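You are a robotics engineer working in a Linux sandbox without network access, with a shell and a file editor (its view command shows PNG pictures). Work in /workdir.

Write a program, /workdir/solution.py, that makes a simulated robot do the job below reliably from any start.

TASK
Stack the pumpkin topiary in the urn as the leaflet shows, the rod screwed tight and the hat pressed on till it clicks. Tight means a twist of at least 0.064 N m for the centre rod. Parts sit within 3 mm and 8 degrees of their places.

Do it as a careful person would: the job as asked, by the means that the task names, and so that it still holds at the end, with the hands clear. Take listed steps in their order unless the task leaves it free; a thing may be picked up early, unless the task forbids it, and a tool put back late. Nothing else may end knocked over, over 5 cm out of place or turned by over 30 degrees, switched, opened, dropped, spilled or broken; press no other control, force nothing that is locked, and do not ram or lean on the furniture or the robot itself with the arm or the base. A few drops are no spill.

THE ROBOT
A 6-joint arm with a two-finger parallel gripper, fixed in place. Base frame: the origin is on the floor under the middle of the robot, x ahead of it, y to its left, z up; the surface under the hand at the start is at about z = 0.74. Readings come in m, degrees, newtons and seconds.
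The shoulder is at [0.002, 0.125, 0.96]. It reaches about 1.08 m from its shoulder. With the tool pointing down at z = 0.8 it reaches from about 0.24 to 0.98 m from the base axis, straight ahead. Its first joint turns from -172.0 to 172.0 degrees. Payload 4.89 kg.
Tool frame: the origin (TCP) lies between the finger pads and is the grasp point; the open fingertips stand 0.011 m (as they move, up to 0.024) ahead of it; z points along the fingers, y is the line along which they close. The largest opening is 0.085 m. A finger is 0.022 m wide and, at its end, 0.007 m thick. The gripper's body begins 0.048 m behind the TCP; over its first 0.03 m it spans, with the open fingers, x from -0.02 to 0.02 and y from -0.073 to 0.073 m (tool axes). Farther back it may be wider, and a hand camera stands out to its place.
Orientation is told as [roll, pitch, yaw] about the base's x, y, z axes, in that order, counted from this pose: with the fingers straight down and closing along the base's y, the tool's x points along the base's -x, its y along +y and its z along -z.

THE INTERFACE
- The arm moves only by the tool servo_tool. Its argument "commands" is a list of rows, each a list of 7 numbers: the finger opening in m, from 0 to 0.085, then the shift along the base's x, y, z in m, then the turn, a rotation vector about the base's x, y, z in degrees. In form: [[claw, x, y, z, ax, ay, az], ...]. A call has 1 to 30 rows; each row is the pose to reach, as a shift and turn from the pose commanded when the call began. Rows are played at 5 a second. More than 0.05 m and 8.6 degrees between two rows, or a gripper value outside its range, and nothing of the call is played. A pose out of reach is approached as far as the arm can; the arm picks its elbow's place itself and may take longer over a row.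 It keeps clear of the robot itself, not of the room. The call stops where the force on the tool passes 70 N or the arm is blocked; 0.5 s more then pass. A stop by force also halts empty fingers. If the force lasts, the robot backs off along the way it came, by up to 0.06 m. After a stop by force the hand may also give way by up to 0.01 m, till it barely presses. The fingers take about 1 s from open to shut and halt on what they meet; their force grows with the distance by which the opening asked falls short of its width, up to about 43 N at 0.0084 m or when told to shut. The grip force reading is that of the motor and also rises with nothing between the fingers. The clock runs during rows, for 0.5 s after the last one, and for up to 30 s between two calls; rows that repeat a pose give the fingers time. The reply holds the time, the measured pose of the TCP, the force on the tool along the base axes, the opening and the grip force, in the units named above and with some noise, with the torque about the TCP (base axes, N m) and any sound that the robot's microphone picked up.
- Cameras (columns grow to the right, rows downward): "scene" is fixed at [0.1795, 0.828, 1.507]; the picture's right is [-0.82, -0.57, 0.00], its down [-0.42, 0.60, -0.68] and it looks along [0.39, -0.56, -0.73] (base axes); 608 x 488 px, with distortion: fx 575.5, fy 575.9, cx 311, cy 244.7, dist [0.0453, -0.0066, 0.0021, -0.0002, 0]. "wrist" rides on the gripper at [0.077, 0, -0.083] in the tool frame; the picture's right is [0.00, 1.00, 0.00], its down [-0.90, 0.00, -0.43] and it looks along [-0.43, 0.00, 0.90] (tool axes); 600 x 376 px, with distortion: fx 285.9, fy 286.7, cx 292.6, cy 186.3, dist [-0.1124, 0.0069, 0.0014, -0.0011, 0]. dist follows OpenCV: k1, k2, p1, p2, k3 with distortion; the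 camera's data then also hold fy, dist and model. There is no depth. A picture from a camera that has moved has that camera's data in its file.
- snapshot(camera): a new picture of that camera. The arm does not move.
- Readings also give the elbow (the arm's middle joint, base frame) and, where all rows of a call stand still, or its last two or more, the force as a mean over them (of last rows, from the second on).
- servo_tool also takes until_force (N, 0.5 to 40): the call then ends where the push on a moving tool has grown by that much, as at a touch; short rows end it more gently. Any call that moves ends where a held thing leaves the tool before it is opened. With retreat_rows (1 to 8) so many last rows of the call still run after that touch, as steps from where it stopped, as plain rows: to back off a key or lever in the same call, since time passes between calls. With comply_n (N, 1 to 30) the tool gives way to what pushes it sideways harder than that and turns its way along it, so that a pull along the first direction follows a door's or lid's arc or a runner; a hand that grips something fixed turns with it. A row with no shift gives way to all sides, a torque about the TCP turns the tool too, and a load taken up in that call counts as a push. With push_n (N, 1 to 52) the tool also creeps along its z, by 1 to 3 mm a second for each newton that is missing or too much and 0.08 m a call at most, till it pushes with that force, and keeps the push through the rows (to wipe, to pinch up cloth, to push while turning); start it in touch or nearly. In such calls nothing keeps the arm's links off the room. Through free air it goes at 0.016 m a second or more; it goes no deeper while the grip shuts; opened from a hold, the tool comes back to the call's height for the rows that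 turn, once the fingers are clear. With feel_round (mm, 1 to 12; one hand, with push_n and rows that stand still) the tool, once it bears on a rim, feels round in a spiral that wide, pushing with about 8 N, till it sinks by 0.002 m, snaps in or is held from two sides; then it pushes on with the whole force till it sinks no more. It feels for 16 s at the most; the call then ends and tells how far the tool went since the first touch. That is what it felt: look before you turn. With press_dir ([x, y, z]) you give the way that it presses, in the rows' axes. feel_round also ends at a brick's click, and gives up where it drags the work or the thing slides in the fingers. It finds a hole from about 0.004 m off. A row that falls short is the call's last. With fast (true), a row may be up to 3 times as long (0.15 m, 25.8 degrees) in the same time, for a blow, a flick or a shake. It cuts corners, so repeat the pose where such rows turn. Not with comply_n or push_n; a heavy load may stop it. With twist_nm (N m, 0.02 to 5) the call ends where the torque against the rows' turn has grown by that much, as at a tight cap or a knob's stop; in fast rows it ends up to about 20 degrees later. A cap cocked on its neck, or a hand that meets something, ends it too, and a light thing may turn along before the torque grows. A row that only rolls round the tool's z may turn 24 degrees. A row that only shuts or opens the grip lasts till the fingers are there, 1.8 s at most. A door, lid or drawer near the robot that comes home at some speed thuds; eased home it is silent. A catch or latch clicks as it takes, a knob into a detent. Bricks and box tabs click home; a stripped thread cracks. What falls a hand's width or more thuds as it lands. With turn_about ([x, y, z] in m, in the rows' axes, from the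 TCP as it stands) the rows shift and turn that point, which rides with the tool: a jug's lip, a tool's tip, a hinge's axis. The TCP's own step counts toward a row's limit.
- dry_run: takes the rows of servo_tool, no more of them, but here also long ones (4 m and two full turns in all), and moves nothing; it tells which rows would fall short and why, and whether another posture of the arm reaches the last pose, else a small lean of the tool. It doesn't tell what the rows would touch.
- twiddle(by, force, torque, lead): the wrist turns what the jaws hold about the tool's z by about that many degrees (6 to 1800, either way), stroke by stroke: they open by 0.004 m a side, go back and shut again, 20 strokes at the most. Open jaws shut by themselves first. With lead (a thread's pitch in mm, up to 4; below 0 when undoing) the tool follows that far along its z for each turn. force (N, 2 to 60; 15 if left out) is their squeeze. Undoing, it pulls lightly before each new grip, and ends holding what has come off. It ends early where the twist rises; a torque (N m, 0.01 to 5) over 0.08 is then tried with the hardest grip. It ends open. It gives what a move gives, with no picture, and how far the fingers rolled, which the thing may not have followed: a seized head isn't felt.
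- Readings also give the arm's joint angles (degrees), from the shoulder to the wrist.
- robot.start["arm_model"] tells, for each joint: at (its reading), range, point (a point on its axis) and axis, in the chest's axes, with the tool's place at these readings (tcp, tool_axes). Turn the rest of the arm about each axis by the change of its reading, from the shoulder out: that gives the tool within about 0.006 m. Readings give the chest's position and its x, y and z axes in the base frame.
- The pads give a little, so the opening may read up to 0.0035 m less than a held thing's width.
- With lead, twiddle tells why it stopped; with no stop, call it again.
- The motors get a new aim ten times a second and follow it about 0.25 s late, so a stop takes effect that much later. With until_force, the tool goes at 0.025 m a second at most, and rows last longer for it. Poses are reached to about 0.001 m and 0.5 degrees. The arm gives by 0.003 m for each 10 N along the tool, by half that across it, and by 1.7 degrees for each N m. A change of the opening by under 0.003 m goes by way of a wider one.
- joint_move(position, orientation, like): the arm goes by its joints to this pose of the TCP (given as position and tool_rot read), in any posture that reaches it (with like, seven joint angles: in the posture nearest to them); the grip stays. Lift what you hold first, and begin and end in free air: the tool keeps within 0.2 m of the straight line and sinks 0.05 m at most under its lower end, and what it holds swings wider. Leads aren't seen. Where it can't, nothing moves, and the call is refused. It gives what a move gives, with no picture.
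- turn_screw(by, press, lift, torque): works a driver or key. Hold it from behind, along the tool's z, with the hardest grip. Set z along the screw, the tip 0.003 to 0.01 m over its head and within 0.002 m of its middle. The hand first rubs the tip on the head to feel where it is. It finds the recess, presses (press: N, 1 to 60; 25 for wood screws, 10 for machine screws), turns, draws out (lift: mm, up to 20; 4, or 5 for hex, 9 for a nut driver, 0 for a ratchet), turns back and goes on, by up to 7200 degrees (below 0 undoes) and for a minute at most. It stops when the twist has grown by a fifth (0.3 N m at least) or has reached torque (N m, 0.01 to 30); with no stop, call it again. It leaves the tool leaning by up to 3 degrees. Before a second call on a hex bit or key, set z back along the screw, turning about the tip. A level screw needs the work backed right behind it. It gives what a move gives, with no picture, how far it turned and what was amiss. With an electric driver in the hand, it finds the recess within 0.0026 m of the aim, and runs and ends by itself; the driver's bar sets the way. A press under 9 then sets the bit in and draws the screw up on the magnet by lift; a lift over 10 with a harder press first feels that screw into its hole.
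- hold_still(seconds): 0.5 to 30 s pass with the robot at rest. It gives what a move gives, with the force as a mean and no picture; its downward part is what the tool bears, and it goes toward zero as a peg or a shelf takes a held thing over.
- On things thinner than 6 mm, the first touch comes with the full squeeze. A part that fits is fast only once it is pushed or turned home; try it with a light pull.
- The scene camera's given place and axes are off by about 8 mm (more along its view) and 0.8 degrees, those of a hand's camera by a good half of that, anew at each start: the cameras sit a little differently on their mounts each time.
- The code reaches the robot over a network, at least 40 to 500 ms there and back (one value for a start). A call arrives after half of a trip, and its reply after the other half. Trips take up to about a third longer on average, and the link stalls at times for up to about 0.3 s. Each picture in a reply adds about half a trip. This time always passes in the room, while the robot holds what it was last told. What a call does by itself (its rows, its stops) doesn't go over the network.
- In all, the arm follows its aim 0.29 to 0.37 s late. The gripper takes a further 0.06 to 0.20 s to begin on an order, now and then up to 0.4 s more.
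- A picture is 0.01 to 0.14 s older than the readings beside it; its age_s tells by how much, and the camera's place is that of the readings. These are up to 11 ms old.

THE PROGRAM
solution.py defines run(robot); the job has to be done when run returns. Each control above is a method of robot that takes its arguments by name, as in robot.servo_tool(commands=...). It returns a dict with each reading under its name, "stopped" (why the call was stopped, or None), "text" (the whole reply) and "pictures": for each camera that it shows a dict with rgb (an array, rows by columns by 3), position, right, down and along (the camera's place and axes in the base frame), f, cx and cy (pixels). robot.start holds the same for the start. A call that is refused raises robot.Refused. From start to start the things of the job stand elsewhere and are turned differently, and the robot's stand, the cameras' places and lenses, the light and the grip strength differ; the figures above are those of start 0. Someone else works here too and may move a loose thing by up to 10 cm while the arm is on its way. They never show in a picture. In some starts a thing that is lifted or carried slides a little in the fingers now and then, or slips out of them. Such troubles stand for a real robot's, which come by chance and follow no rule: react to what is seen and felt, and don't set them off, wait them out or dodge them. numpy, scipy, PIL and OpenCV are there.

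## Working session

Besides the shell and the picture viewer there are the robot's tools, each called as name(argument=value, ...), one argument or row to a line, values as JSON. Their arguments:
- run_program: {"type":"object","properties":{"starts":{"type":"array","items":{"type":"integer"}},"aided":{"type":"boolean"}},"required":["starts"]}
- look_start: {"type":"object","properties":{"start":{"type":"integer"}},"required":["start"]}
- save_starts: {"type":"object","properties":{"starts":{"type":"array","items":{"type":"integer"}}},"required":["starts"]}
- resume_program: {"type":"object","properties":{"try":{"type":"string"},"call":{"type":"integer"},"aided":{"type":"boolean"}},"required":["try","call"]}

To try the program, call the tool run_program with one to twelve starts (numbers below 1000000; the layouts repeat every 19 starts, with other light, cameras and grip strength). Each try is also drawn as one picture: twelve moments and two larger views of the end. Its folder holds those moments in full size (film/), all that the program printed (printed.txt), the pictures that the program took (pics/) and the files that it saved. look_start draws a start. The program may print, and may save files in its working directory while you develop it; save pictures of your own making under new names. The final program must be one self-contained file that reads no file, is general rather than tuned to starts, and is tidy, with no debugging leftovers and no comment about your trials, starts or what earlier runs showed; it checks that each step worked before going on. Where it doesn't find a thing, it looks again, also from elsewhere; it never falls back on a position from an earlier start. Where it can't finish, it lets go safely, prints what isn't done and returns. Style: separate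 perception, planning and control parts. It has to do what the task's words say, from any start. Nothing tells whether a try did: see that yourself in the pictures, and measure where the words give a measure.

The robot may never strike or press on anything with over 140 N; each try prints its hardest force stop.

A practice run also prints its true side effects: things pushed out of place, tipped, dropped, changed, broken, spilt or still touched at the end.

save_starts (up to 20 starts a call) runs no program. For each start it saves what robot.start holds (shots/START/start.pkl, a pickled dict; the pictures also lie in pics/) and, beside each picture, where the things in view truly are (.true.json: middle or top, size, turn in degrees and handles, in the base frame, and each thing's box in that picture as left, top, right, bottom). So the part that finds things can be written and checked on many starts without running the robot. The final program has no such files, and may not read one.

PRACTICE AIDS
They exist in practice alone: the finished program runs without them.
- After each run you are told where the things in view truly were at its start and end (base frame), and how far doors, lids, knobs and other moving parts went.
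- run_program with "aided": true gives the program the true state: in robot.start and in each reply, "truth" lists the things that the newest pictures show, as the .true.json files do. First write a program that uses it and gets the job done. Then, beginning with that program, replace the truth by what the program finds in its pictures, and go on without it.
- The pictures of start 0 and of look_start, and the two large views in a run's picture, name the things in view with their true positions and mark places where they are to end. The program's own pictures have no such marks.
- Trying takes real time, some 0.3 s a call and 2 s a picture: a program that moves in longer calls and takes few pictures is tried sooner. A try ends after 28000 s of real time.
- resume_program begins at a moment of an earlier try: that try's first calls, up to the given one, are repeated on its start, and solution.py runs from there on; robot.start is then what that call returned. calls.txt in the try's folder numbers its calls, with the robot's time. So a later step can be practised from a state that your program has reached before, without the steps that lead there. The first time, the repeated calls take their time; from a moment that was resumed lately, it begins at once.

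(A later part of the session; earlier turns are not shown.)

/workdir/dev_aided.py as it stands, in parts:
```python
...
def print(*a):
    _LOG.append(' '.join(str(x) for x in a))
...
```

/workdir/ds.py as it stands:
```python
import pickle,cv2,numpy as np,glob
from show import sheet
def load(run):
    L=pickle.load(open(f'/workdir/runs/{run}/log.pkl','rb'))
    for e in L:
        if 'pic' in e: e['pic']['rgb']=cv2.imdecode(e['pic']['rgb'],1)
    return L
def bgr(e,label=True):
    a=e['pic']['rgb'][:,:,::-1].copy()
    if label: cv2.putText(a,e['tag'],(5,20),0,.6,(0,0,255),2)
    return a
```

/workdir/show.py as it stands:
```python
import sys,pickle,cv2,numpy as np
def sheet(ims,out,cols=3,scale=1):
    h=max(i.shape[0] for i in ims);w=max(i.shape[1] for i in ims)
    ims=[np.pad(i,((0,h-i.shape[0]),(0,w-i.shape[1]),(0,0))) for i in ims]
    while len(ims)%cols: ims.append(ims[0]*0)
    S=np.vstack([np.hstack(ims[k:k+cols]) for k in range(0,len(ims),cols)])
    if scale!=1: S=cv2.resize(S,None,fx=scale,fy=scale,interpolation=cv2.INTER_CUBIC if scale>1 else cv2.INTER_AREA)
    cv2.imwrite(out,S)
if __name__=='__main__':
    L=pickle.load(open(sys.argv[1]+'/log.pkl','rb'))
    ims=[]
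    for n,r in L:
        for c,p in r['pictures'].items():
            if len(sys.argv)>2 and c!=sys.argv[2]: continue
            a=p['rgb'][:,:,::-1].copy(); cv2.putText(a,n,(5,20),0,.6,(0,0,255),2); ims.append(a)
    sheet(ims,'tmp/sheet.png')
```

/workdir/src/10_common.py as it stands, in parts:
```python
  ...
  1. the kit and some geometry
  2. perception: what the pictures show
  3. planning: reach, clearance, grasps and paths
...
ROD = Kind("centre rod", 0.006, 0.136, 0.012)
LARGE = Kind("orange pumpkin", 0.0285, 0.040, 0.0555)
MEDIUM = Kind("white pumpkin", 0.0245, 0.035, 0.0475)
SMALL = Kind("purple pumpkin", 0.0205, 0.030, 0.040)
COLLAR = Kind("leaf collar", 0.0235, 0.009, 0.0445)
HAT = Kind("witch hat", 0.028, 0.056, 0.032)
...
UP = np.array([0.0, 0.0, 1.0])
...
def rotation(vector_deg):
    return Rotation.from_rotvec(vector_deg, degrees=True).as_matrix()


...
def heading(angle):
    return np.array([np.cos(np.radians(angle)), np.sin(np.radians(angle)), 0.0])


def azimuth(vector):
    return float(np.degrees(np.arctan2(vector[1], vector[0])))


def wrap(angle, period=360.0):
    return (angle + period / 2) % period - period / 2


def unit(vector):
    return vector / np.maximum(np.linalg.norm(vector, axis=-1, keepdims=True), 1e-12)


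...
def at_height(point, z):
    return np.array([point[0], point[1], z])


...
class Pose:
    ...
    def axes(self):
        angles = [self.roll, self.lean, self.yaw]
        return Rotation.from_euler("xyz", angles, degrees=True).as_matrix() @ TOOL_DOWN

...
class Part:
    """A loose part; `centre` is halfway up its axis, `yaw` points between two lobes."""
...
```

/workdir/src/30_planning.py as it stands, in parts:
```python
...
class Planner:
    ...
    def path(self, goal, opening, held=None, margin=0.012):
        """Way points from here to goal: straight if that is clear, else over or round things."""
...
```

```bash
cd /workdir
grep -n "at orange\|at white" runs/0{09,12}*/log.txt | cut -c1-170 | head -20; python3 -c "
from ds import *
L=load('012_start8')
def crop(e,x,y,h=90): return e['pic']['rgb'][max(y-h,0):y+h,x-h:x+h,::-1]
ims=[crop(L[23],285,248),crop(L[24],285,248),crop(L[31],285,245),crop(L[38],285,248),crop(L[52],285,245),crop(L[58],285,230),crop(L[14],285,240),crop(L[16],285,170,90)]
ims+=[crop(L[9],290,250),crop(L[10],500,125),crop(L[10],440,90),crop(L[6],288,182),crop(L[64],288,190),crop(L[9],90,90),crop(L[7],410,160),crop(L[11],288,185)]
sheet(ims,'tmp/a.png',4,2.6)
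"
```

```text
runs/009_start3/log.txt:62:at orange pumpkin large bored pumpkin [0.125, -0.824, 0.76] tilt 0 in tool [-0.3  0.6  9.9] yaw -0.1
runs/009_start3/log.txt:114:at white pumpkin medium bored pumpkin [0.108, -0.435, 0.757] tilt 0 in tool [-0.7  0.  11.3] yaw 0.0
runs/009_start4/log.txt:61:at orange pumpkin large bored pumpkin [1.05, 0.027, 0.76] tilt 0 in tool [-0.3 -0.1 10. ] yaw 0.2
runs/009_start4/log.txt:112:at white pumpkin medium bored pumpkin [0.979, -0.034, 0.761] tilt 0 in tool [-5.   0.3 18.8] yaw -0.2
runs/009_start5/log.txt:60:at orange pumpkin large bored pumpkin [0.31, -0.347, 0.76] tilt 0 in tool [ 0.6 -0.1 11.1] yaw 0.4
runs/009_start5/log.txt:108:at white pumpkin medium bored pumpkin [0.209, -0.583, 0.761] tilt 0 in tool [-0.3  0.4 11.6] yaw 0.1
runs/009_start6/log.txt:55:at orange pumpkin large bored pumpkin [0.77, -0.005, 0.76] tilt 0 in tool [-0.   0.5 10.3] yaw 0.0
runs/009_start6/log.txt:103:at white pumpkin medium bored pumpkin [0.76, 0.133, 0.757] tilt 0 in tool [ 0.2 -0.1 12.4] yaw 0.0
runs/012_start10/log.txt:58:at orange pumpkin large bored pumpkin [0.713, 0.157, 0.76] tilt 0 in tool [-0.  -0.1 10.1] yaw -0.2
runs/012_start10/log.txt:116:at white pumpkin medium bored pumpkin [0.559, 0.076, 0.761] tilt 0 in tool [-0.   0.5 12.2] yaw 0.3
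runs/012_start20/log.txt:58:at orange pumpkin large bored pumpkin [0.054, -0.649, 0.764] tilt 0 in tool [ 0.1 -0.2 10. ] yaw 0.1
runs/012_start21/log.txt:60:at orange pumpkin large bored pumpkin [0.01, -0.422, 0.76] tilt 0 in tool [-0.2 -0.3 10.3] yaw -0.2
runs/012_start21/log.txt:105:at white pumpkin medium bored pumpkin [0.154, -0.755, 0.757] tilt 0 in tool [ 0.   0.2 12.6] yaw -0.2
runs/012_start7/log.txt:60:at orange pumpkin large bored pumpkin [0.679, 0.228, 0.765] tilt 3 in tool [0.1 0.5 9.5] yaw 0.4
runs/012_start7/log.txt:134:at white pumpkin medium bored pumpkin [0.402, 0.379, 0.757] tilt 0 in tool [-0.4 -0.8 12.8] yaw 0.0
runs/012_start8/log.txt:56:at orange pumpkin large bored pumpkin [0.7, 0.298, 0.76] tilt 0 in tool [ 0.5 -0.4 10.3] yaw 0.3
runs/012_start8/log.txt:103:at white pumpkin medium bored pumpkin [0.63, 0.151, 0.761] tilt 0 in tool [-0.7 -0.4 12.1] yaw -0.2
runs/012_start9/log.txt:60:at orange pumpkin large bored pumpkin [0.286, -0.45, 0.76] tilt 0 in tool [-0.2  0.7  9.6] yaw 0.1
```

View /workdir/tmp/a.png

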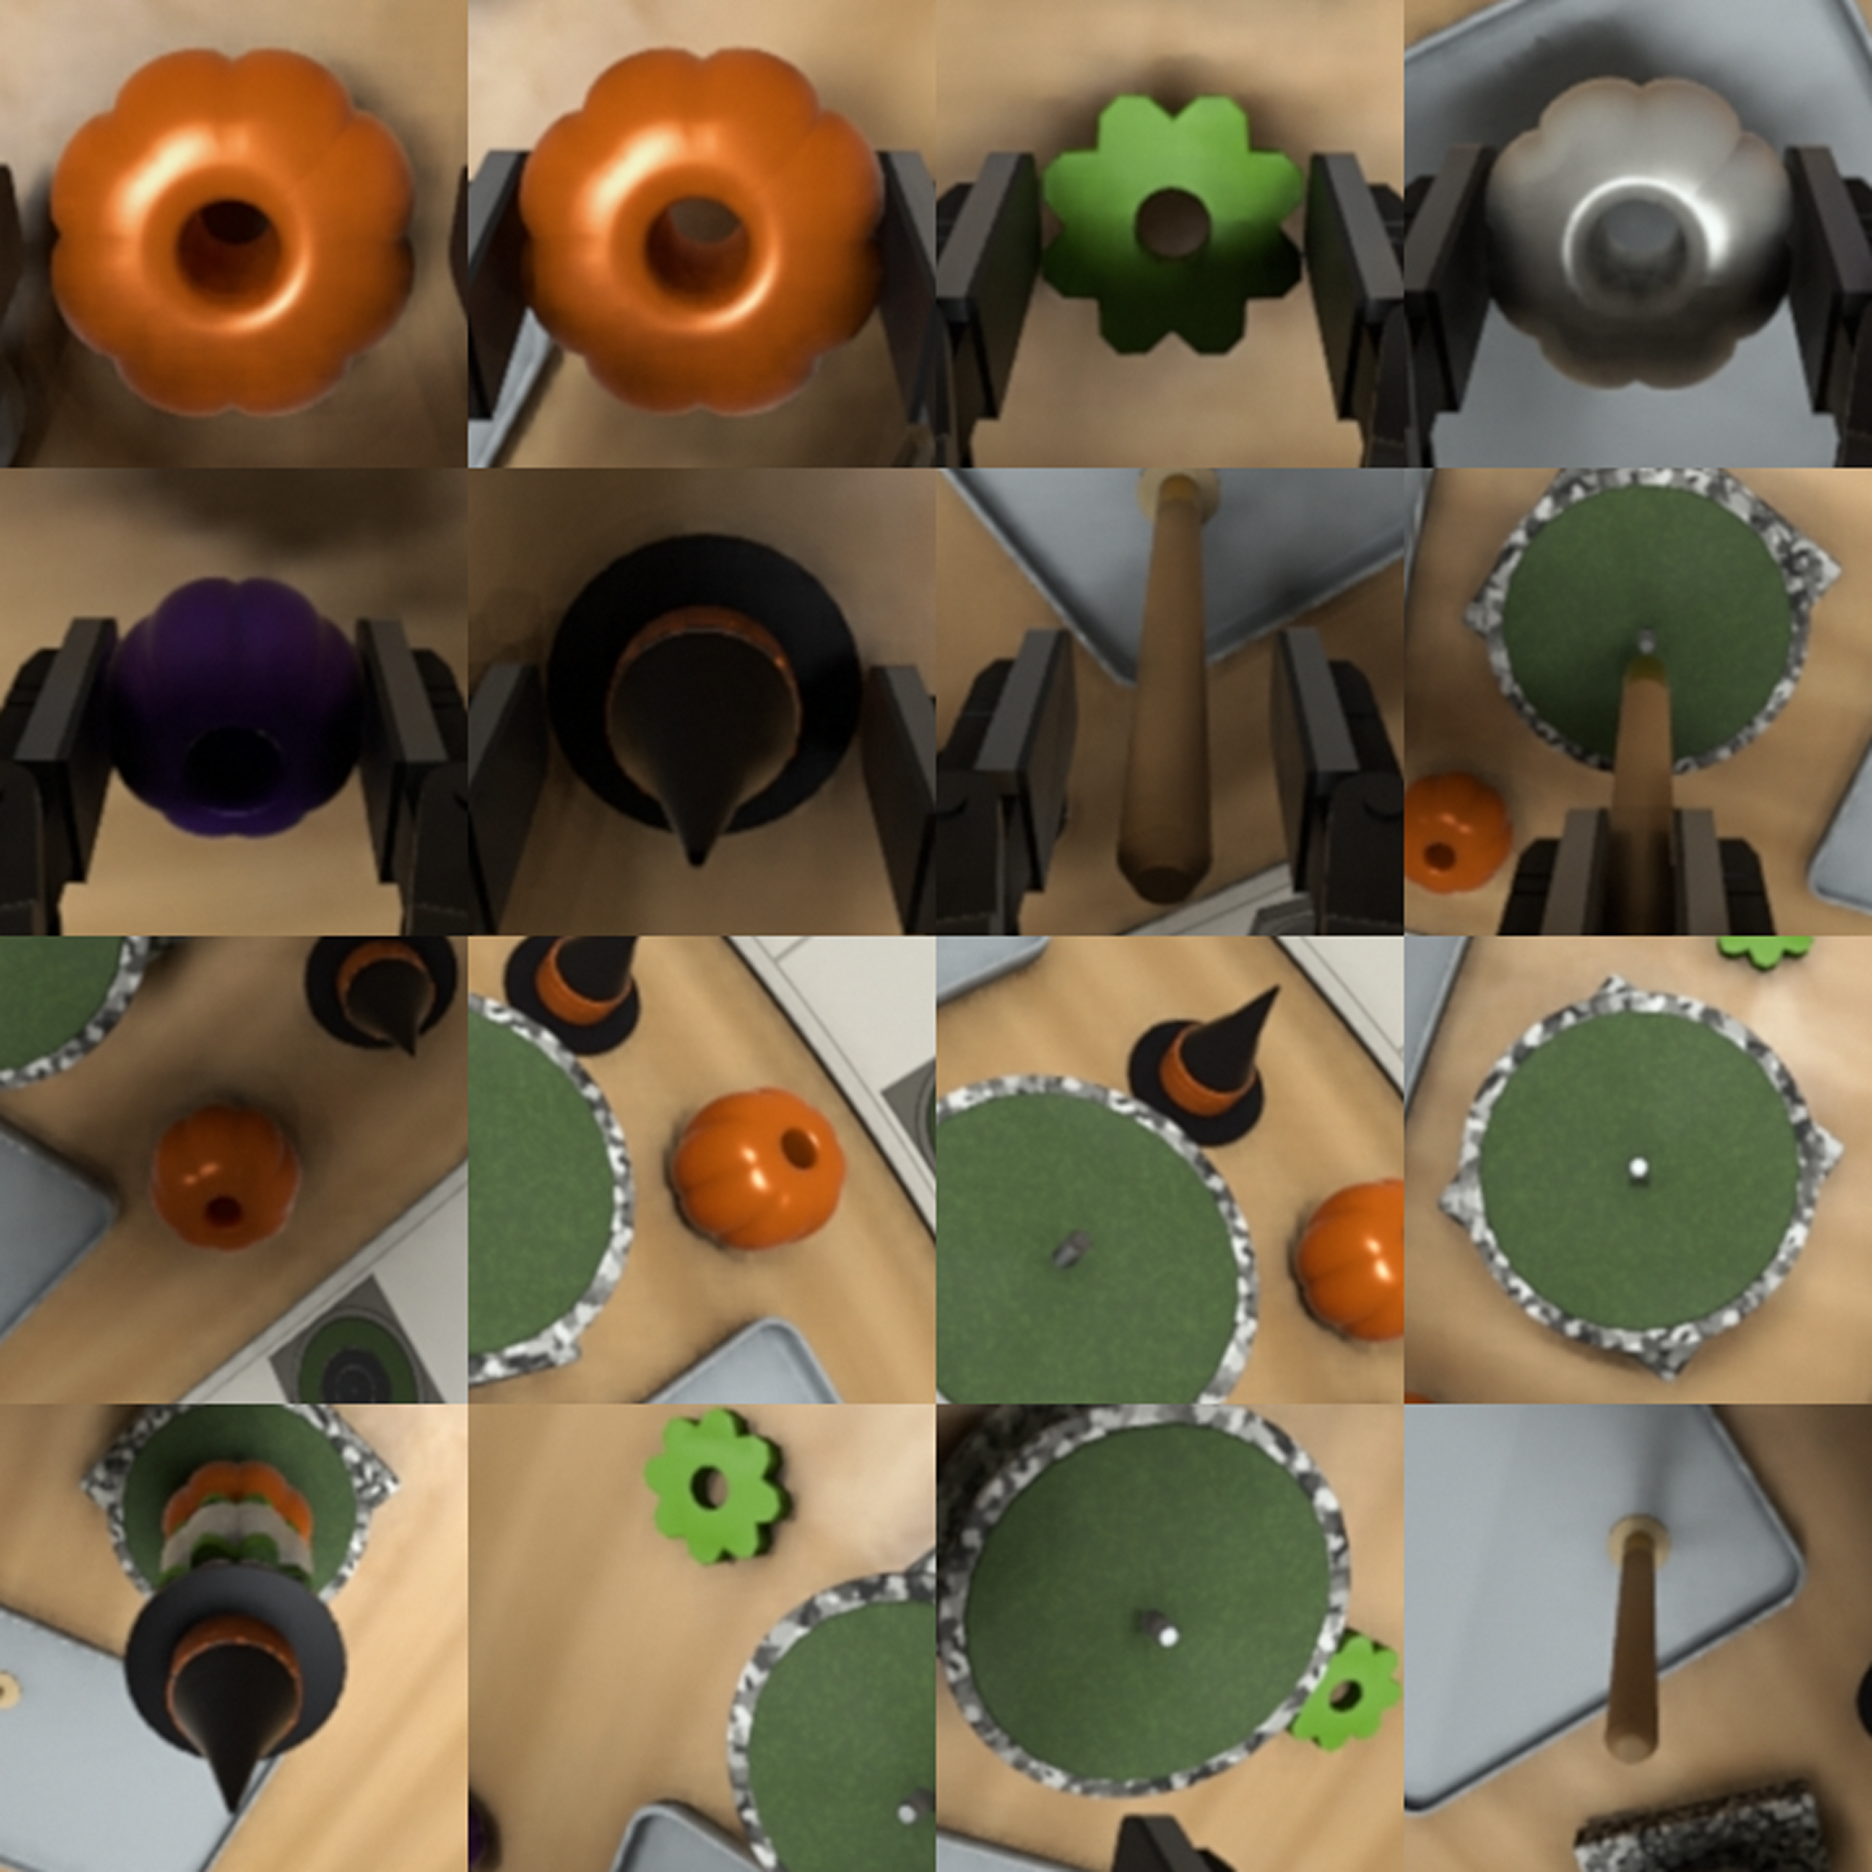

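```bash
cd /workdir && grep -h "large" runs/012_start7/log.txt | head -3 | cut -c1-200; python3 - <<'EOF'
import json,glob
for k in range(19):
    T=json.load(open(glob.glob(f'shots/{k}/*scene*.true.json')[0]) if glob.glob(f'shots/{k}/*scene*.true.json') else open(glob.glob(f'shots/{k}/**/*scene*.true.json',recursive=True)[0]))
    T=T if isinstance(T,list) else T['things']
    print(k,[(t['name'][:6],t.get('tilt'),t.get('foot_top_z')) for t in T if t.get('tilt') or (t.get('foot_top_z') and t['foot_top_z'][0] not in (.74,.744,.746))])
EOF
ls shots/0 shots/0/*; cat > lab.py <<'EOF'
exec(open('/workdir/src/10_common.py').read())
import os
if os.path.exists('/workdir/src/20_perception.py'): exec(open('/workdir/src/20_perception.py').read())
from ds import *
RUNS=['008_start0']+[f'009_start{k}' for k in range(1,7)]+[f'012_start{k}' for k in (7,8,9,10,20,21)]
KINDS={'large':LARGE,'medium':MEDIUM,'small':SMALL,'leaf ':COLLAR,'centre':ROD,'witch':HAT}
def kind_of(t): return next((v for k,v in KINDS.items() if t['name'].startswith(k)),None)
def truth_part(t):
    c=np.array(t['centre'],float); k=kind_of(t)
    if not t['tilt'] and k is not HAT: c[2]=np.mean(t['foot_top_z'])
    return Part(k,c,t['yaw'])
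def shot(k):
    s=pickle.load(open(f'/workdir/shots/{k}/start.pkl','rb'))
    import json
    T=json.load(open(glob.glob(f'/workdir/shots/{k}/**/*scene*.true.json',recursive=True)[0]))
    return s,(T if isinstance(T,list) else T['things'])
np.set_printoptions(precision=4,suppress=True,linewidth=170)
EOF
```

```text
at orange pumpkin large bored pumpkin [0.679, 0.228, 0.765] tilt 3 in tool [0.1 0.5 9.5] yaw 0.4
lifted orange pumpkin large bored pumpkin [0.681, 0.226, 0.815] tilt 4 in tool [ 0.2 -0.5 10. ] yaw 0.4
over rod orange pumpkin large bored pumpkin [0.686, 0.418, 0.994] tilt 4 in tool [ 0.4 -0.1  9.8] yaw -0.1
0 []
1 []
2 []
3 []
4 []
5 []
6 []
7 [('large ', 3, [0.743, 0.787])]
8 []
9 []
10 []
11 []
12 []
13 []
14 []
15 []
16 []
17 []
18 []
shots/0/start.pkl

shots/0:
pics
start.pkl

shots/0/pics:
000_scene.json
000_scene.png
000_scene.true.json
000_wrist.json
000_wrist.png
000_wrist.true.json
```

```bash
cd /workdir && cat > tmp/view0.py <<'EOF'
class View:
    def __init__(self, picture, mount=np.zeros(6)):
        self.rgb = np.asarray(picture["rgb"], np.float32)
        self.focal = np.array([picture["f"], picture.get("fy", picture["f"])], float)
        self.middle = np.array([picture["cx"], picture["cy"]], float)
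        self.lens = np.array(picture.get("dist", np.zeros(5)), float)
        self.given_position = np.array(picture["position"], float)
        self.given_axes = Rotation.from_matrix([picture["right"], picture["down"], picture["along"]]).as_matrix()
        self.correct(mount)
    def correct(self, mount):
        self.position = self.given_position + mount[:3] @ self.given_axes
        self.axes = rotation(mount[3:]) @ self.given_axes
    def project(self, points):
        local = (points - self.position) @ self.axes.T
        depth = np.maximum(local[..., 2], 1e-3)
        x, y = np.clip(local[..., 0] / depth, -2, 2), np.clip(local[..., 1] / depth, -2, 2)
        k1, k2, p1, p2, k3 = self.lens
        r2 = x * x + y * y
        radial = 1 + r2 * (k1 + r2 * (k2 + r2 * k3))
        bent = [x * radial + 2 * p1 * x * y + p2 * (r2 + 2 * x * x), y * radial + 2 * p2 * x * y + p1 * (r2 + 2 * y * y)]
        return np.stack(bent, -1) * self.focal + self.middle
def sample(image,px):
    flat=px.reshape(-1,px.shape[-2],2).astype(np.float32)
    return cv2.remap(image,flat,None,cv2.INTER_CUBIC,borderMode=cv2.BORDER_REPLICATE).reshape(px.shape[:-1]+image.shape[2:])
EOF
cat > tmp/c1.py <<'EOF'
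exec(open('lab.py').read()); exec(open('tmp/view0.py').read())
th=np.arange(0,360,2.); ring=np.array([heading(a) for a in th])
mounts={}
for run in RUNS:
    L=load(run); E=[e for e in L if e['tag']=='calib']
    urn=np.array([t for t in E[0]['truth'] if 'urn' in t['name']][0]['centre'])
    V=[View(e['pic']) for e in E]
    p=np.r_[np.zeros(6),urn[:2],.81,.048]
    for reach in (12,5,2.5,2.5):
        data=[]
        for v in V:
            v.correct(p[:6]); px=v.project(p[6:9]+p[9]*ring); t=unit(np.roll(px,-1,0)-np.roll(px,1,0)); n=np.c_[t[:,1],-t[:,0]]
            if np.sum(n*(px-px.mean(0)))<0: n=-n
            s=np.arange(-reach-1,reach+1.01,.25)
            g=v.rgb[...,1]-(v.rgb[...,0]+v.rgb[...,2])/2
            prof=sample(cv2.GaussianBlur(g,(0,0),.7),px[:,None]+n[:,None]*s[None,:,None])
            d=prof[:,:-8]-prof[:,8:]; k=d.argmax(1); ok=(d.max(1)>.4*np.median(d.max(1)))&(px>3).all(1)&(px<[596,372]).all(1)
            data.append((ok,(px+n*s[4:-4][k][:,None])[ok],n[ok]))
        def res(p,prior=True):
            out=[]
            for v,(ok,q,n) in zip(V,data):
                v.correct(p[:6]); out.append(np.sum((v.project(p[6:9]+p[9]*ring[ok])-q)*n,1))
            return np.concatenate(out+[p[:3]/.005*.5,p[3:6]/.5*.5])
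        r=optimize.least_squares(res,p,loss='soft_l1',f_scale=.3,x_scale=[.001]*3+[.1]*3+[.001]*4); p=r.x
    C=np.sqrt(np.diag(np.linalg.inv(r.jac.T@r.jac)))*.3
    print(run,len(V),'t',(p[:3]*1e3).round(1),'w',p[3:6].round(2),'urn err',((p[6:8]-urn[:2])*1e3).round(1),'z',p[8].round(4),'R',p[9].round(5),'rms',np.median(abs(r.fun)).round(2))
    mounts[run]=p
print(C)
pickle.dump(mounts,open('tmp/mounts.pkl','wb'))
EOF
python3 tmp/c1.py
```

```text
008_start0 5 t [ 4.3 -3.1  4. ] w [ 0.16 -0.03 -0.32] urn err [0.1 0.9] z 0.8102 R 0.04741 rms 0.24
009_start1 5 t [-2.7 -2.  -0.2] w [ 0.21 -0.08 -0.06] urn err [0.3 0.2] z 0.8099 R 0.04748 rms 0.24
009_start2 5 t [-0.4 -1.3 -5. ] w [ 0.36 -0.51 -0.35] urn err [-0.7  0.2] z 0.8101 R 0.04737 rms 0.25
009_start3 5 t [ 0.4 -2.3  4. ] w [-0.37 -0.15 -0.11] urn err [-0.3  0.1] z 0.81 R 0.04742 rms 0.24
009_start4 5 t [-0.6  1.9  4.8] w [-0.2  -0.16  0.21] urn err [ 0.7 -0.2] z 0.8104 R 0.04737 rms 0.25
009_start5 5 t [-0.2  0.6 -2.3] w [0.38 0.24 0.28] urn err [0.5 1. ] z 0.8102 R 0.04738 rms 0.24
009_start6 5 t [ 1.9 -3.1 10. ] w [0.1  0.03 0.46] urn err [-0.6 -0.1] z 0.8104 R 0.04744 rms 0.24
012_start7 5 t [-2.5 -2.  14. ] w [ 0.44 -0.11 -0.04] urn err [-0.1 -0.3] z 0.8104 R 0.04743 rms 0.24
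012_start8 5 t [3.1 4.7 1. ] w [ 0.04 -0.07  0.24] urn err [-0.3  0.5] z 0.8104 R 0.04741 rms 0.25
012_start9 5 t [ 1.4 -0.6  1.1] w [ 0.5  -0.14  0.56] urn err [-0.  -0.3] z 0.8098 R 0.04728 rms 0.25
012_start10 5 t [  0.1   2.1 -12. ] w [-0.46  0.29 -0.1 ] urn err [-0.6  0.5] z 0.8099 R 0.04748 rms 0.24
012_start20 5 t [ 0.8  1.4 -2.8] w [-0.1   0.17 -0.34] urn err [-0.1  0.4] z 0.8103 R 0.04748 rms 0.24
012_start21 5 t [-2.8 -2.3 -4. ] w [0.16 0.32 0.21] urn err [-0.2 -0.5] z 0.8101 R 0.04744 rms 0.24
[0.0001 0.0001 0.0001 0.0397 0.0215 0.0115 0.     0.     0.0001 0.    ]
```

```bash
cd /workdir
grep -h "SLID" runs/0*/log.txt runs/008*/printed.txt; grep -B3 -A3 SLID runs/012_start10/log.txt | cut -c1-200; cat > tmp/s1.py <<'EOF'
exec(open('lab.py').read()); exec(open('tmp/view0.py').read())
import sys
mounts=pickle.load(open('tmp/mounts.pkl','rb'))
def frame(yaw): return rotation(UP*yaw)
TH=np.radians(np.arange(0,360,45/16)); U=np.radians(np.linspace(-88,88,41))
def pumpkin(s,th,u):
    R,H,r0,a,b,d,p,q,zo=s
    rho=np.cos(u)**a
    r=(r0+(R-r0)*rho)*(1-d*(1-np.abs(np.sin(4*th))**p)*rho**q)
    return np.stack([r*np.cos(th),r*np.sin(th),zo+H/2*np.sign(u)*np.abs(np.sin(u))**b],-1)
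def collar(s,th,u):
    R,H,r1,r2,r3,zo=s
    f=np.abs(wrap(np.degrees(th),45))
    r=np.interp(f,[0,7.5,15,22.5],[r1,r2,r3,R])
    return np.stack([r*np.cos(th),r*np.sin(th),zo+H/2*np.sign(u)],-1)
def outline(P,v,c,bins=96):
    px=v.project(P); d=px-v.project(c); b=((np.arctan2(d[:,1],d[:,0])/(2*np.pi)%1)*bins).astype(int)%bins
    o=np.lexsort((np.hypot(*d.T),b)); k=o[np.r_[b[o][1:]!=b[o][:-1],True]]
    t=unit(np.roll(px[k],-1,0)-np.roll(px[k],1,0)); return k,px[k],np.c_[t[:,1],-t[:,0]]
def find(v,px,n,reach):
    s=np.arange(-reach-.75,reach+.76,.25); prof=sample(v.sm,px[:,None]+n[:,None]*s[None,:,None])
    d=np.linalg.norm(prof[:,:-6]-prof[:,6:],axis=-1); k=d.argmax(1)
    ok=(d.max(1)>10)&(k>0)&(k<d.shape[1]-1)&(px>3).all(1)&(px<[596,372]).all(1)
    return ok,px+n*s[3:-3][k][:,None]
for kind,fn,s0 in ((LARGE,pumpkin,[.0295,.04,.006,.7,.9,.08,.7,.5,0]),(MEDIUM,pumpkin,[.0255,.035,.006,.7,.9,.08,.7,.5,0]),(SMALL,pumpkin,[.0215,.03,.006,.7,.9,.08,.7,.5,0]),(COLLAR,collar,[.025,.009,.019,.021,.024,0])):
    th,u=[a.ravel() for a in np.meshgrid(TH if fn is pumpkin else np.radians(np.arange(0,360,45/36)),U if fn is pumpkin else [-1,1])]
    obs=[]
    for run in ['008_start0','009_start3','009_start6','012_start8','012_start10','012_start21']:
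        L=load(run); ts=[t for e in L if e['tag']=='calib' for t in e['truth'] if kind_of(t) is kind]
        if not ts: continue
        pt=truth_part(ts[0]); V=[]
        for e in L:
            if e['cam']!='wrist' or e['tag'] in('start','survey') or e['tag'].startswith('lifted'): continue
            if any(kind_of(t) is kind and np.linalg.norm(t['centre']-pt.centre)<.002 for t in e['truth']):
                v=View(e['pic'],mounts[run][:6]); c=v.project(pt.centre)
                if np.linalg.norm(v.position-pt.centre)<.27 and 60<c[0]<540 and 40<c[1]<(270 if 230<c[0]<340 else 200): v.sm=cv2.GaussianBlur(v.rgb,(0,0),.6); V.append(v)
        obs.append((pt,V))
    ns=len(s0); s0=np.array(s0); p=np.r_[s0,np.concatenate([[*pt.centre,pt.yaw] for pt,V in obs])]; p0=p.copy()
    for reach in (4,3,2,2,1.5,1.5):
        data=[]
        for i,(pt,V) in enumerate(obs):
            q=p[ns+4*i:][:4]; P=fn(p[:ns],th,u)@frame(q[3]).T+q[:3]
            for v in V:
                k,px,n=outline(P,v,q[:3],80); ok,e=find(v,px,n,reach); data.append((i,v,k[ok],e[ok],n[ok]))
        def res(p):
            out=[]
            for i,v,k,e,n in data:
                q=p[ns+4*i:][:4]; out.append(np.sum((v.project(fn(p[:ns],th[k],u[k])@frame(q[3]).T+q[:3])-e)*n,1))
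            return np.concatenate(out+[(p-p0)[ns+2::4]/.00005*.3,(p[:ns]-s0)/np.where(s0>.05,.5,.01)*.3])
        r=optimize.least_squares(res,p,loss='soft_l1',f_scale=.3,x_scale='jac',max_nfev=12); p=r.x
    print(kind.name,len(data),'shape',p[:ns].round(5),'med',np.median(abs(r.fun)).round(2)); print((p-p0)[ns:].reshape(-1,4)*[1e3,1e3,1e3,1])
    ims=[]
    for i,v,k,e,n in data[:24:2]:
        q=p[ns+4*i:][:4]; px=v.project(fn(p[:ns],th[k],u[k])@frame(q[3]).T+q[:3]); c=px.mean(0); h=np.ptp(px,axis=0).max()*.7; sc=150/h
        im=cv2.warpAffine(v.rgb[...,::-1].astype(np.uint8),np.array([[sc,0,150-sc*c[0]],[0,sc,150-sc*c[1]]]),(300,300),flags=cv2.INTER_CUBIC)
        for a in (px-c)*sc+150: cv2.circle(im,tuple(a.round().astype(int).tolist()),1,(255,255,0),-1)
        ims.append(im)
    sheet(ims[:6],f'tmp/sh_{kind.name[:4]}.png',6)
sheet([cv2.imread(f'tmp/sh_{k.name[:4]}.png') for k in (LARGE,MEDIUM,SMALL,COLLAR)],'tmp/a.png',1)
EOF
time python3 tmp/s1.py
```

```text
SLID white pumpkin [-0.0013 -0.0003 -0.0028] 0
SLID witch hat [-0.0002  0.0005 -0.0024] 0
lifted white pumpkin medium bored pumpkin [0.56, 0.075, 0.811] tilt 0 in tool [-0.  -0.5 11.3] yaw 0.2
   . servo 353.1 [0.562, 0.279, 1.0056] [0.3, 27.2, 76.3] F [-0.02, 0.79, 0.38] T [0.0, 0.01, 0.01] g 0.0482 20.6  
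over rod white pumpkin medium bored pumpkin [0.561, 0.276, 0.997] tilt 0 in tool [-1.1  0.2  9.1] yaw -12.3
SLID white pumpkin [-0.0013 -0.0003 -0.0028] 0
   . servo 354.4 [0.5634, 0.2748, 0.9762] [0.1, 26.7, 75.8] F [0.2, -0.5, 1.0] T [0.02, -0.03, 0.0] g 0.0482 21.1  
   . servo 355.5 [0.5625, 0.2755, 0.9751] [-0.3, 27.3, 76.0] F [-0.6, 0.0, -0.1] T [-0.03, 0.0, 0.01] g 0.0482 21.0  
   . servo 356.6 [0.5613, 0.2747, 0.9761] [0.1, 26.8, 75.7] F [-0.2, -1.1, -0.8] T [-0.01, 0.02, 0.01] g 0.0482 20.8  
orange pumpkin 17 shape [ 0.0287  0.0575 -0.0004  0.7964  0.953   0.2128  0.2552  0.168   0.0003] med 0.31
[[-0.0312  0.9827 -0.3751 -0.6234]
 [-0.2983 -0.6245  0.0061  0.4007]
 [ 0.1248 -0.3826  0.038   0.3169]
 [ 0.0098  0.9467 -0.0332  0.2948]
 [-0.6258 -0.2255  0.1358  0.1897]
 [ 0.1637  0.2113 -0.006  -0.4371]]
white pumpkin 24 shape [0.0251 0.0317 0.0044 0.3533 1.1995 0.1897 0.2916 0.6612 0.0009] med 0.26
[[-0.0124 -0.0557  0.1314  1.0014]
 [ 0.1953  0.3925 -0.072  -0.6188]
 [-0.4955  0.3817  0.1086  0.016 ]
 [-0.3833  0.7725  0.0854 -0.5052]
 [-0.4523  0.4908 -0.0988 -0.3503]
 [ 0.274  -0.4332 -0.3859 -0.0093]]
purple pumpkin 20 shape [0.0207 0.0292 0.0096 0.8539 1.0354 0.1584 0.3611 0.4522 0.0012] med 0.26
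[[ 0.3996  0.3315 -0.2395 -0.3358]
 [-0.2712 -0.2686 -0.3533 -0.1985]
 [-0.858   0.1211  0.0027  0.0678]
 [-0.2403  0.1182  0.5918 -0.4669]
 [-0.1577  0.007  -0.0039  0.2657]
 [ 0.004  -0.7306  0.6359  0.0323]]
leaf collar 24 shape [0.0239 0.0072 0.0176 0.0211 0.0232 0.0011] med 0.28
[[ 0.5427  0.7182  0.0545 -0.5791]
 [-0.6371 -0.3116 -0.0655  0.1971]
 [ 0.0778  0.416  -0.0319 -0.2653]
 [ 0.351   0.7493  0.121  -0.1442]
 [-0.256   0.1838 -0.0036 -0.2156]
 [ 0.4317 -0.3455 -0.0132  0.4157]]
real	0m19.009s
user	0m28.103s
sys	0m0.435s
```

View /workdir/tmp/a.png

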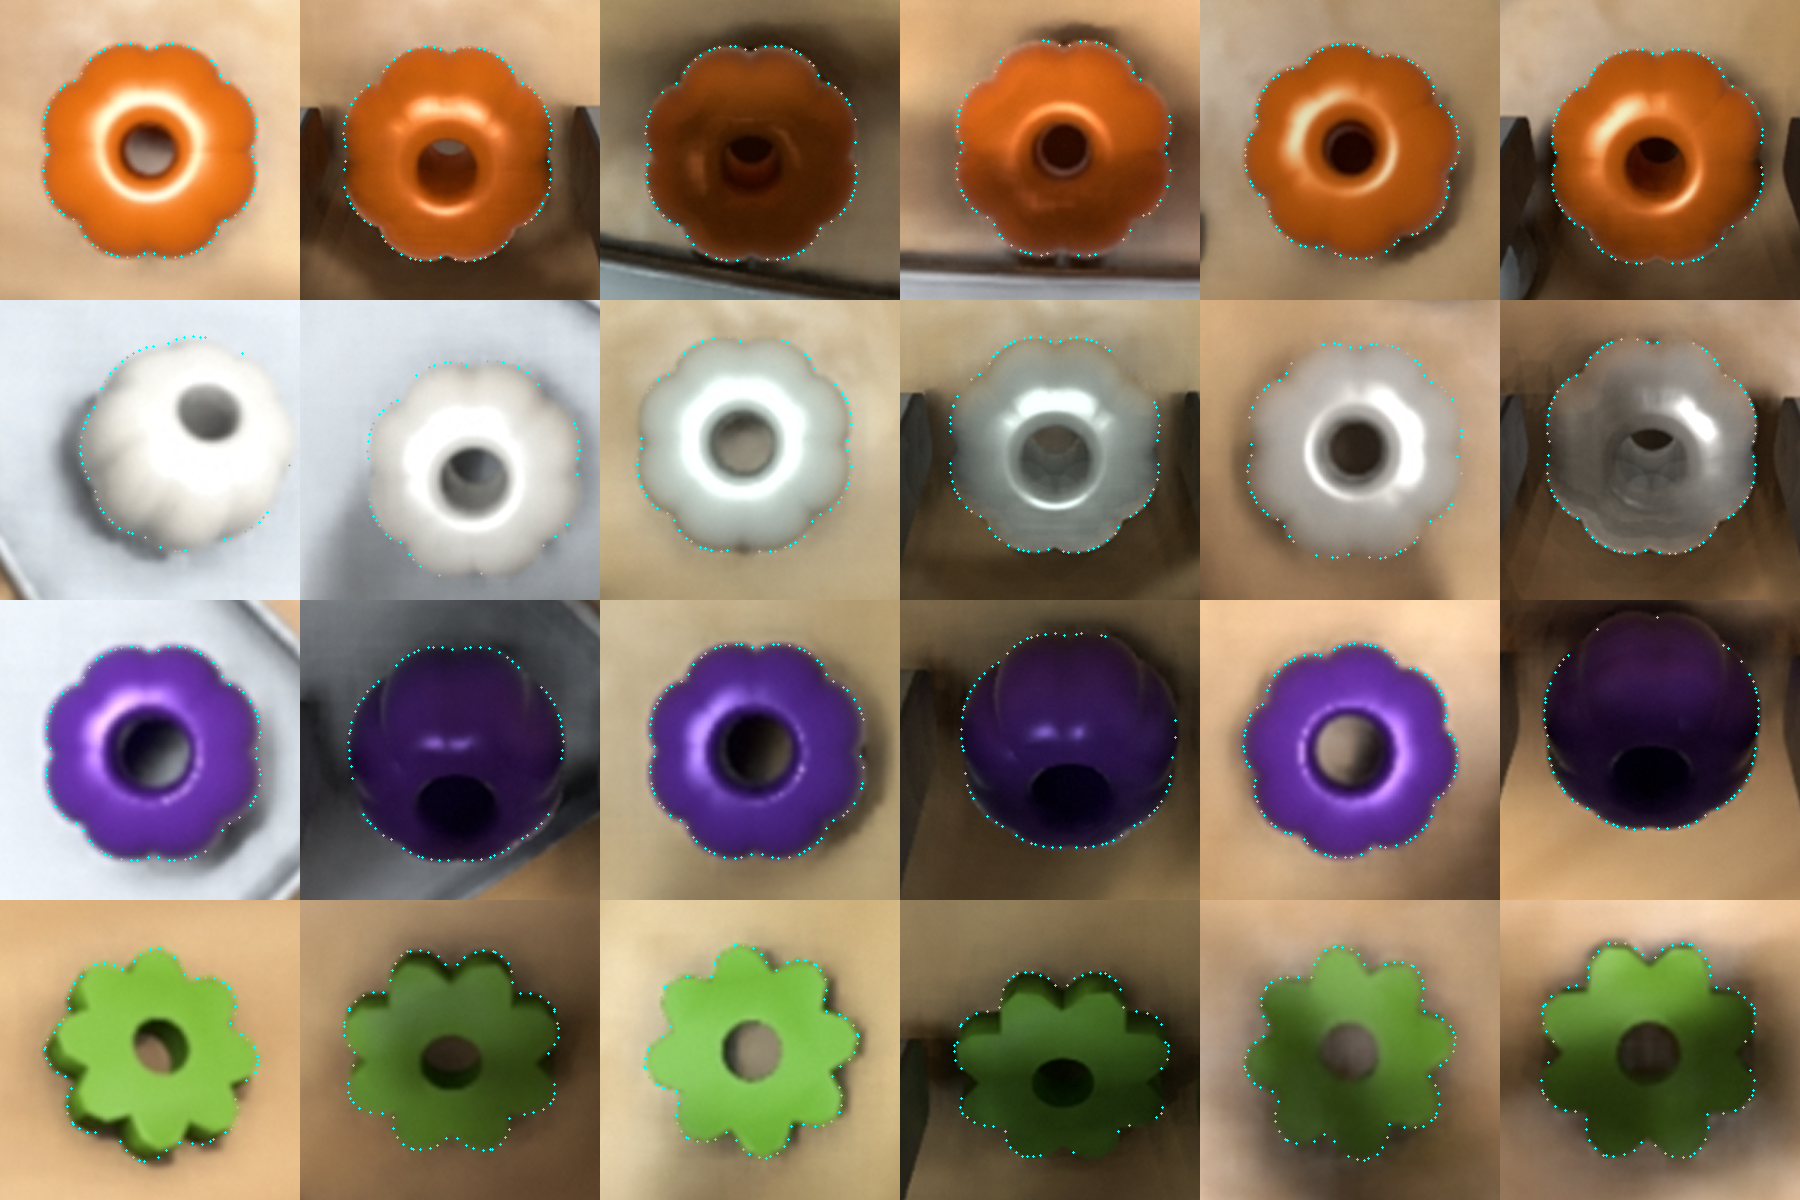

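```bash
cd /workdir && cat > tmp/col.py <<'EOF'
exec(open('lab.py').read()); exec(open('tmp/view0.py').read())
mounts=pickle.load(open('tmp/mounts.pkl','rb'))
def feat(rgb):
    l=np.log(rgb+8); return np.stack([l.mean(-1),l[...,0]-l[...,1],l[...,2]-l[...,1]],-1)
S={}; woods=[]
def add(v,truth,cam):
    f=feat(cv2.GaussianBlur(v.rgb,(0,0),.8)); g=f.reshape(-1,3); w=g[(g[:,1]>.05)&(g[:,1]<.45)&(g[:,2]<-.15)&(g[:,2]>-.7)&(g[:,0]>4.2)]
    wood=np.median(w,0); woods.append((cam,wood))
    def put(n,P):
        px=v.project(P); ok=(px>2).all(1)&(px<np.array(f.shape[1::-1])-3).all(1)
        if cam=='wrist': ok&=px[:,1]<225
        if ok.all(): S.setdefault(n,[]).append(np.median(sample(f,px[None])[0],0)-wood)
    ring=np.array([heading(a) for a in range(0,360,20)])
    for t in truth:
        k=kind_of(t); c=np.array(t['centre'])
        if k and k is not ROD and c[2]<.8: put(k.name,c+ring*k.radius*(.6 if k is not HAT else .85)+UP*(k.height*(.2 if k is not HAT else -.45)))
        elif k is ROD and c[2]<.82: put('rod',c+np.outer(np.linspace(-.05,.05,9),UP))
        elif 'urn' in t['name']: put('moss',at_height(c,.81)+ring*.035); put('rim',at_height(c,.81)+ring*.051)
        elif 'tray' in t['name']: put('tray',c+ring*.06)
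        elif 'shirt' in t['name']: put(t['name'],c+ring*.04)
        elif 'leaflet' in t['name']: put('leaflet',c+np.outer(np.linspace(-.18,.18,15),heading(t['yaw'])))
    S.setdefault('wood',[]).extend(w[::len(w)//8]-wood)
for k in range(19):
    s,T=shot(k); add(View(s['pictures']['scene']),T,'scene')
for run in RUNS:
    for e in load(run):
        if e['cam']=='wrist' and (e['tag'] in('survey','calib') or e['tag'][:3] in('top','pre')): add(View(e['pic'],mounts[run][:6]),e['truth'],'wrist')
for cam in('scene','wrist'): W=np.array([w for c,w in woods if c==cam]); print(cam,np.percentile(W,[0,5,50,95,100],axis=0).round(2).T.tolist())
im=np.full((900,1500,3),255,np.uint8); cols=[(0,0,255),(0,160,0),(255,0,0),(0,200,200),(200,0,200),(200,200,0),(0,0,0),(120,120,120),(0,100,255),(100,0,100),(100,200,100),(255,150,150),(50,80,120)]
for i,((n,a),c) in enumerate(zip(S.items(),cols)):
    a=np.array(a); print(n.ljust(16),len(a),np.percentile(a,[2,10,50,90,98],axis=0).round(2).T.tolist())
    for l,x,y in a: cv2.circle(im,(int(400+x*420),int(700-y*380)),2,c,-1); cv2.circle(im,(int(1350+l*220),int(700-y*380)),2,c,-1)
    cv2.putText(im,n,(10,20+22*i),0,.6,c,2)
cv2.imwrite('tmp/a.png',im)
EOF
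python3 tmp/col.py
```

```text
scene [[4.69, 4.7, 4.88, 5.01, 5.05], [0.17, 0.17, 0.22, 0.26, 0.27], [-0.37, -0.37, -0.33, -0.28, -0.27]]
wrist [[4.68, 4.8, 5.03, 5.22, 5.28], [0.12, 0.14, 0.23, 0.31, 0.34], [-0.44, -0.42, -0.33, -0.29, -0.24]]
moss             84 [[-0.83, -0.7, -0.46, -0.37, -0.34], [-0.4, -0.39, -0.38, -0.37, -0.35], [-0.14, -0.1, -0.08, -0.06, -0.05]]
rim              69 [[-0.44, -0.22, -0.04, 0.08, 0.13], [-0.21, -0.2, -0.19, -0.18, -0.13], [-0.02, 0.01, 0.29, 0.3, 0.31]]
orange pumpkin   63 [[-0.94, -0.8, -0.54, -0.3, -0.14], [0.14, 0.31, 0.48, 0.53, 0.53], [-1.26, -1.11, -0.93, -0.42, -0.07]]
leaf collar      177 [[-0.98, -0.64, -0.23, -0.04, 0.11], [-0.57, -0.56, -0.53, -0.37, -0.14], [-0.78, -0.74, -0.57, -0.35, -0.06]]
white pumpkin    64 [[-0.11, 0.04, 0.18, 0.32, 0.4], [-0.21, -0.19, -0.19, -0.16, -0.12], [0.18, 0.25, 0.28, 0.29, 0.3]]
purple pumpkin   80 [[-1.38, -0.87, -0.64, -0.39, 0.09], [-0.02, 0.16, 0.42, 0.47, 0.48], [0.22, 0.84, 1.36, 1.42, 1.45]]
rod              38 [[-0.88, -0.49, -0.16, 0.14, 0.24], [-0.23, -0.18, 0.03, 0.07, 0.11], [-0.09, -0.06, -0.04, 0.27, 0.33]]
witch hat        76 [[-2.05, -1.79, -1.34, -0.21, 0.13], [-0.23, -0.21, -0.12, 0.01, 0.03], [-0.02, 0.12, 0.32, 0.36, 0.38]]
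tray             42 [[-0.11, 0.04, 0.23, 0.33, 0.39], [-0.24, -0.23, -0.23, -0.22, -0.21], [0.31, 0.32, 0.34, 0.35, 0.35]]
wood             2236 [[-0.79, -0.53, -0.01, 0.18, 0.3], [-0.12, -0.05, -0.0, 0.03, 0.06], [-0.08, -0.05, 0.0, 0.11, 0.18]]
orange t-shirt   3 [[-0.58, -0.58, -0.55, -0.51, -0.5], [0.34, 0.34, 0.34, 0.35, 0.35], [-0.3, -0.29, -0.29, -0.27, -0.27]]
leaflet          1 [[0.31, 0.31, 0.31, 0.31, 0.31], [-0.17, -0.17, -0.17, -0.17, -0.17], [0.25, 0.25, 0.25, 0.25, 0.25]]
purple t-shirt   6 [[-0.77, -0.74, -0.64, -0.5, -0.48], [0.04, 0.06, 0.08, 0.08, 0.08], [0.77, 0.82, 0.91, 0.93, 0.93]]
```

View /workdir/tmp/a.png

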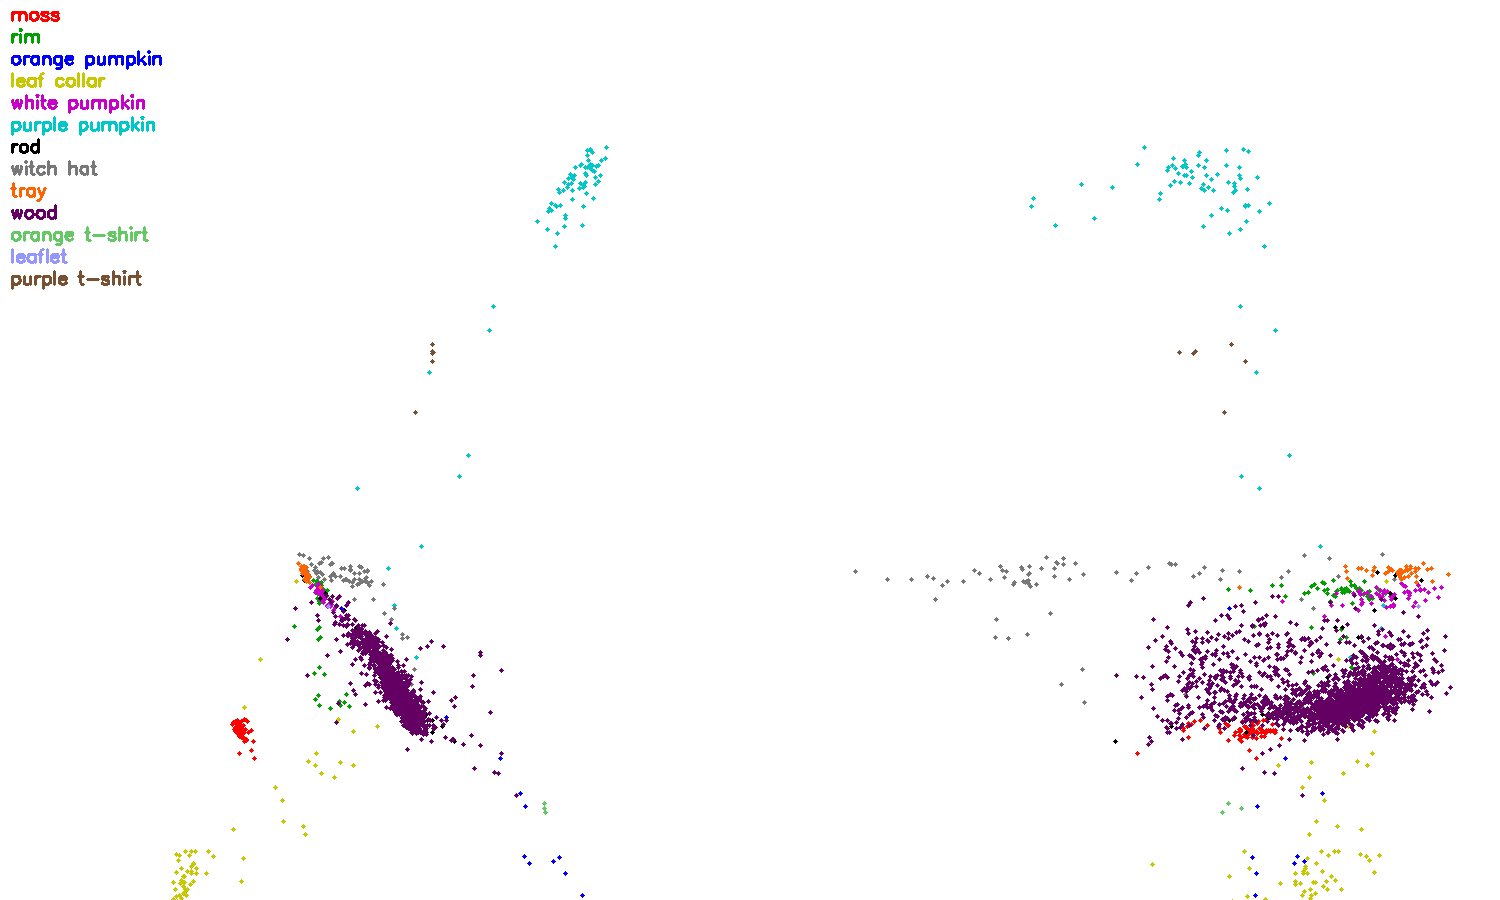

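```bash
cd /workdir && cat > tmp/geo.py <<'EOF'
exec(open('lab.py').read()); exec(open('tmp/view0.py').read())
im=np.full((800,1300,3),255,np.uint8); ims=[]
for k in range(19):
    s,T=shot(k); g=lambda n:[t for t in T if n in t['name']]
    v=View(s['pictures']['scene']); aim=v.position+v.axes[2]*(.74-v.position[2])/v.axes[2][2]
    a=s['pictures']['scene']['rgb'][:,:,::-1].copy(); cv2.putText(a,str(k),(5,30),0,1,(0,0,255),2); ims.append(a)
    if not g('urn') or not g('tray'): print(k,'no urn/tray'); continue
    u=np.array(g('urn')[0]['centre']); y=g('tray')[0]['yaw']; 
    if g('leaflet'): y=g('leaflet')[0]['yaw']
    else: y=min((y,y+180),key=lambda y:abs(wrap(y+90-azimuth(u))))
    R=np.array([heading(y),heading(y+90)])
    loc=lambda t:(R@(np.array(t['centre'])-u)).round(3).tolist()
    print(k,'urn r %.2f az %.0f'%(np.hypot(*u[:2]),azimuth(u)),'face-az %.0f'%wrap(y+90-azimuth(u)),'aim',(R@(aim-u)).round(2),'leaf',[loc(t) for t in g('leaflet')],'trays',[(loc(t),round(wrap(t['yaw']-y,180))) for t in g('tray')],'shirts',[(loc(t),t['top_z']) for t in g('shirt')])
    for t in T:
        kd=kind_of(t); p=np.array(loc(t))
        if kd: cv2.circle(im,(int(650+p[0]*1400),int(300-p[1]*1400)),int(kd.radius*1400),{LARGE:(0,120,255),MEDIUM:(150,150,150),SMALL:(200,0,120),COLLAR:(0,180,0),HAT:(0,0,0),ROD:(255,0,0)}[kd],2)
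cv2.circle(im,(650,300),77,(0,0,255),2)
cv2.imwrite('tmp/a.png',cv2.resize(im,None,fx=.7,fy=.7,interpolation=cv2.INTER_AREA)); sheet(ims,'tmp/b.png',5,.62)
EOF
python3 tmp/geo.py
```

```text
0 urn r 0.66 az 24 face-az -24 aim [ 0.03 -0.01] leaf [] trays [([-0.182, -0.018], 0)] shirts []
1 urn r 0.61 az -66 face-az -24 aim [-0.02  0.09] leaf [] trays [([0.179, 0.127], 0)] shirts []
2 urn r 0.63 az -69 face-az -21 aim [0.01 0.02] leaf [] trays [([-0.179, 0.039], 0)] shirts []
3 no urn/tray
4 urn r 0.82 az 9 face-az 36 aim [-0.12 -0.04] leaf [] trays [([-0.185, -0.026], 0)] shirts [([-0.409, 0.122], 0.865)]
5 no urn/tray
6 no urn/tray
7 urn r 0.80 az 31 face-az -31 aim [-0.13 -0.14] leaf [[0.005, 0.188]] trays [([0.21, -0.09], -10), ([-0.185, -0.107], 0)] shirts [([0.42, 0.045], 0.865)]
8 urn r 0.67 az 32 face-az -32 aim [-0.01 -0.07] leaf [] trays [([0.179, 0.012], 0)] shirts [([0.404, 0.164], 0.865)]
9 no urn/tray
10 urn r 0.62 az 26 face-az -26 aim [-0.24  0.1 ] leaf [] trays [([-0.178, 0.019], 0)] shirts []
11 no urn/tray
12 urn r 0.67 az -58 face-az -32 aim [0.07 0.04] leaf [] trays [([0.179, 0.06], 0)] shirts [([0.41, 0.213], 0.865)]
13 no urn/tray
14 urn r 0.78 az -64 face-az -26 aim [-0.06 -0.14] leaf [] trays [([0.179, -0.021], 0)] shirts []
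15 urn r 0.68 az 30 face-az -33 aim [-0.12 -0.06] leaf [] trays [([0.201, 0.006], 0), ([-0.199, -0.012], 7)] shirts []
16 urn r 0.68 az -62 face-az -33 aim [-0.07  0.08] leaf [] trays [([0.193, 0.102], 0)] shirts []
17 urn r 0.67 az 58 face-az 32 aim [-0.08  0.13] leaf [] trays [([-0.206, 0.118], 0)] shirts [([-0.431, 0.266], 0.865)]
18 no urn/tray
```

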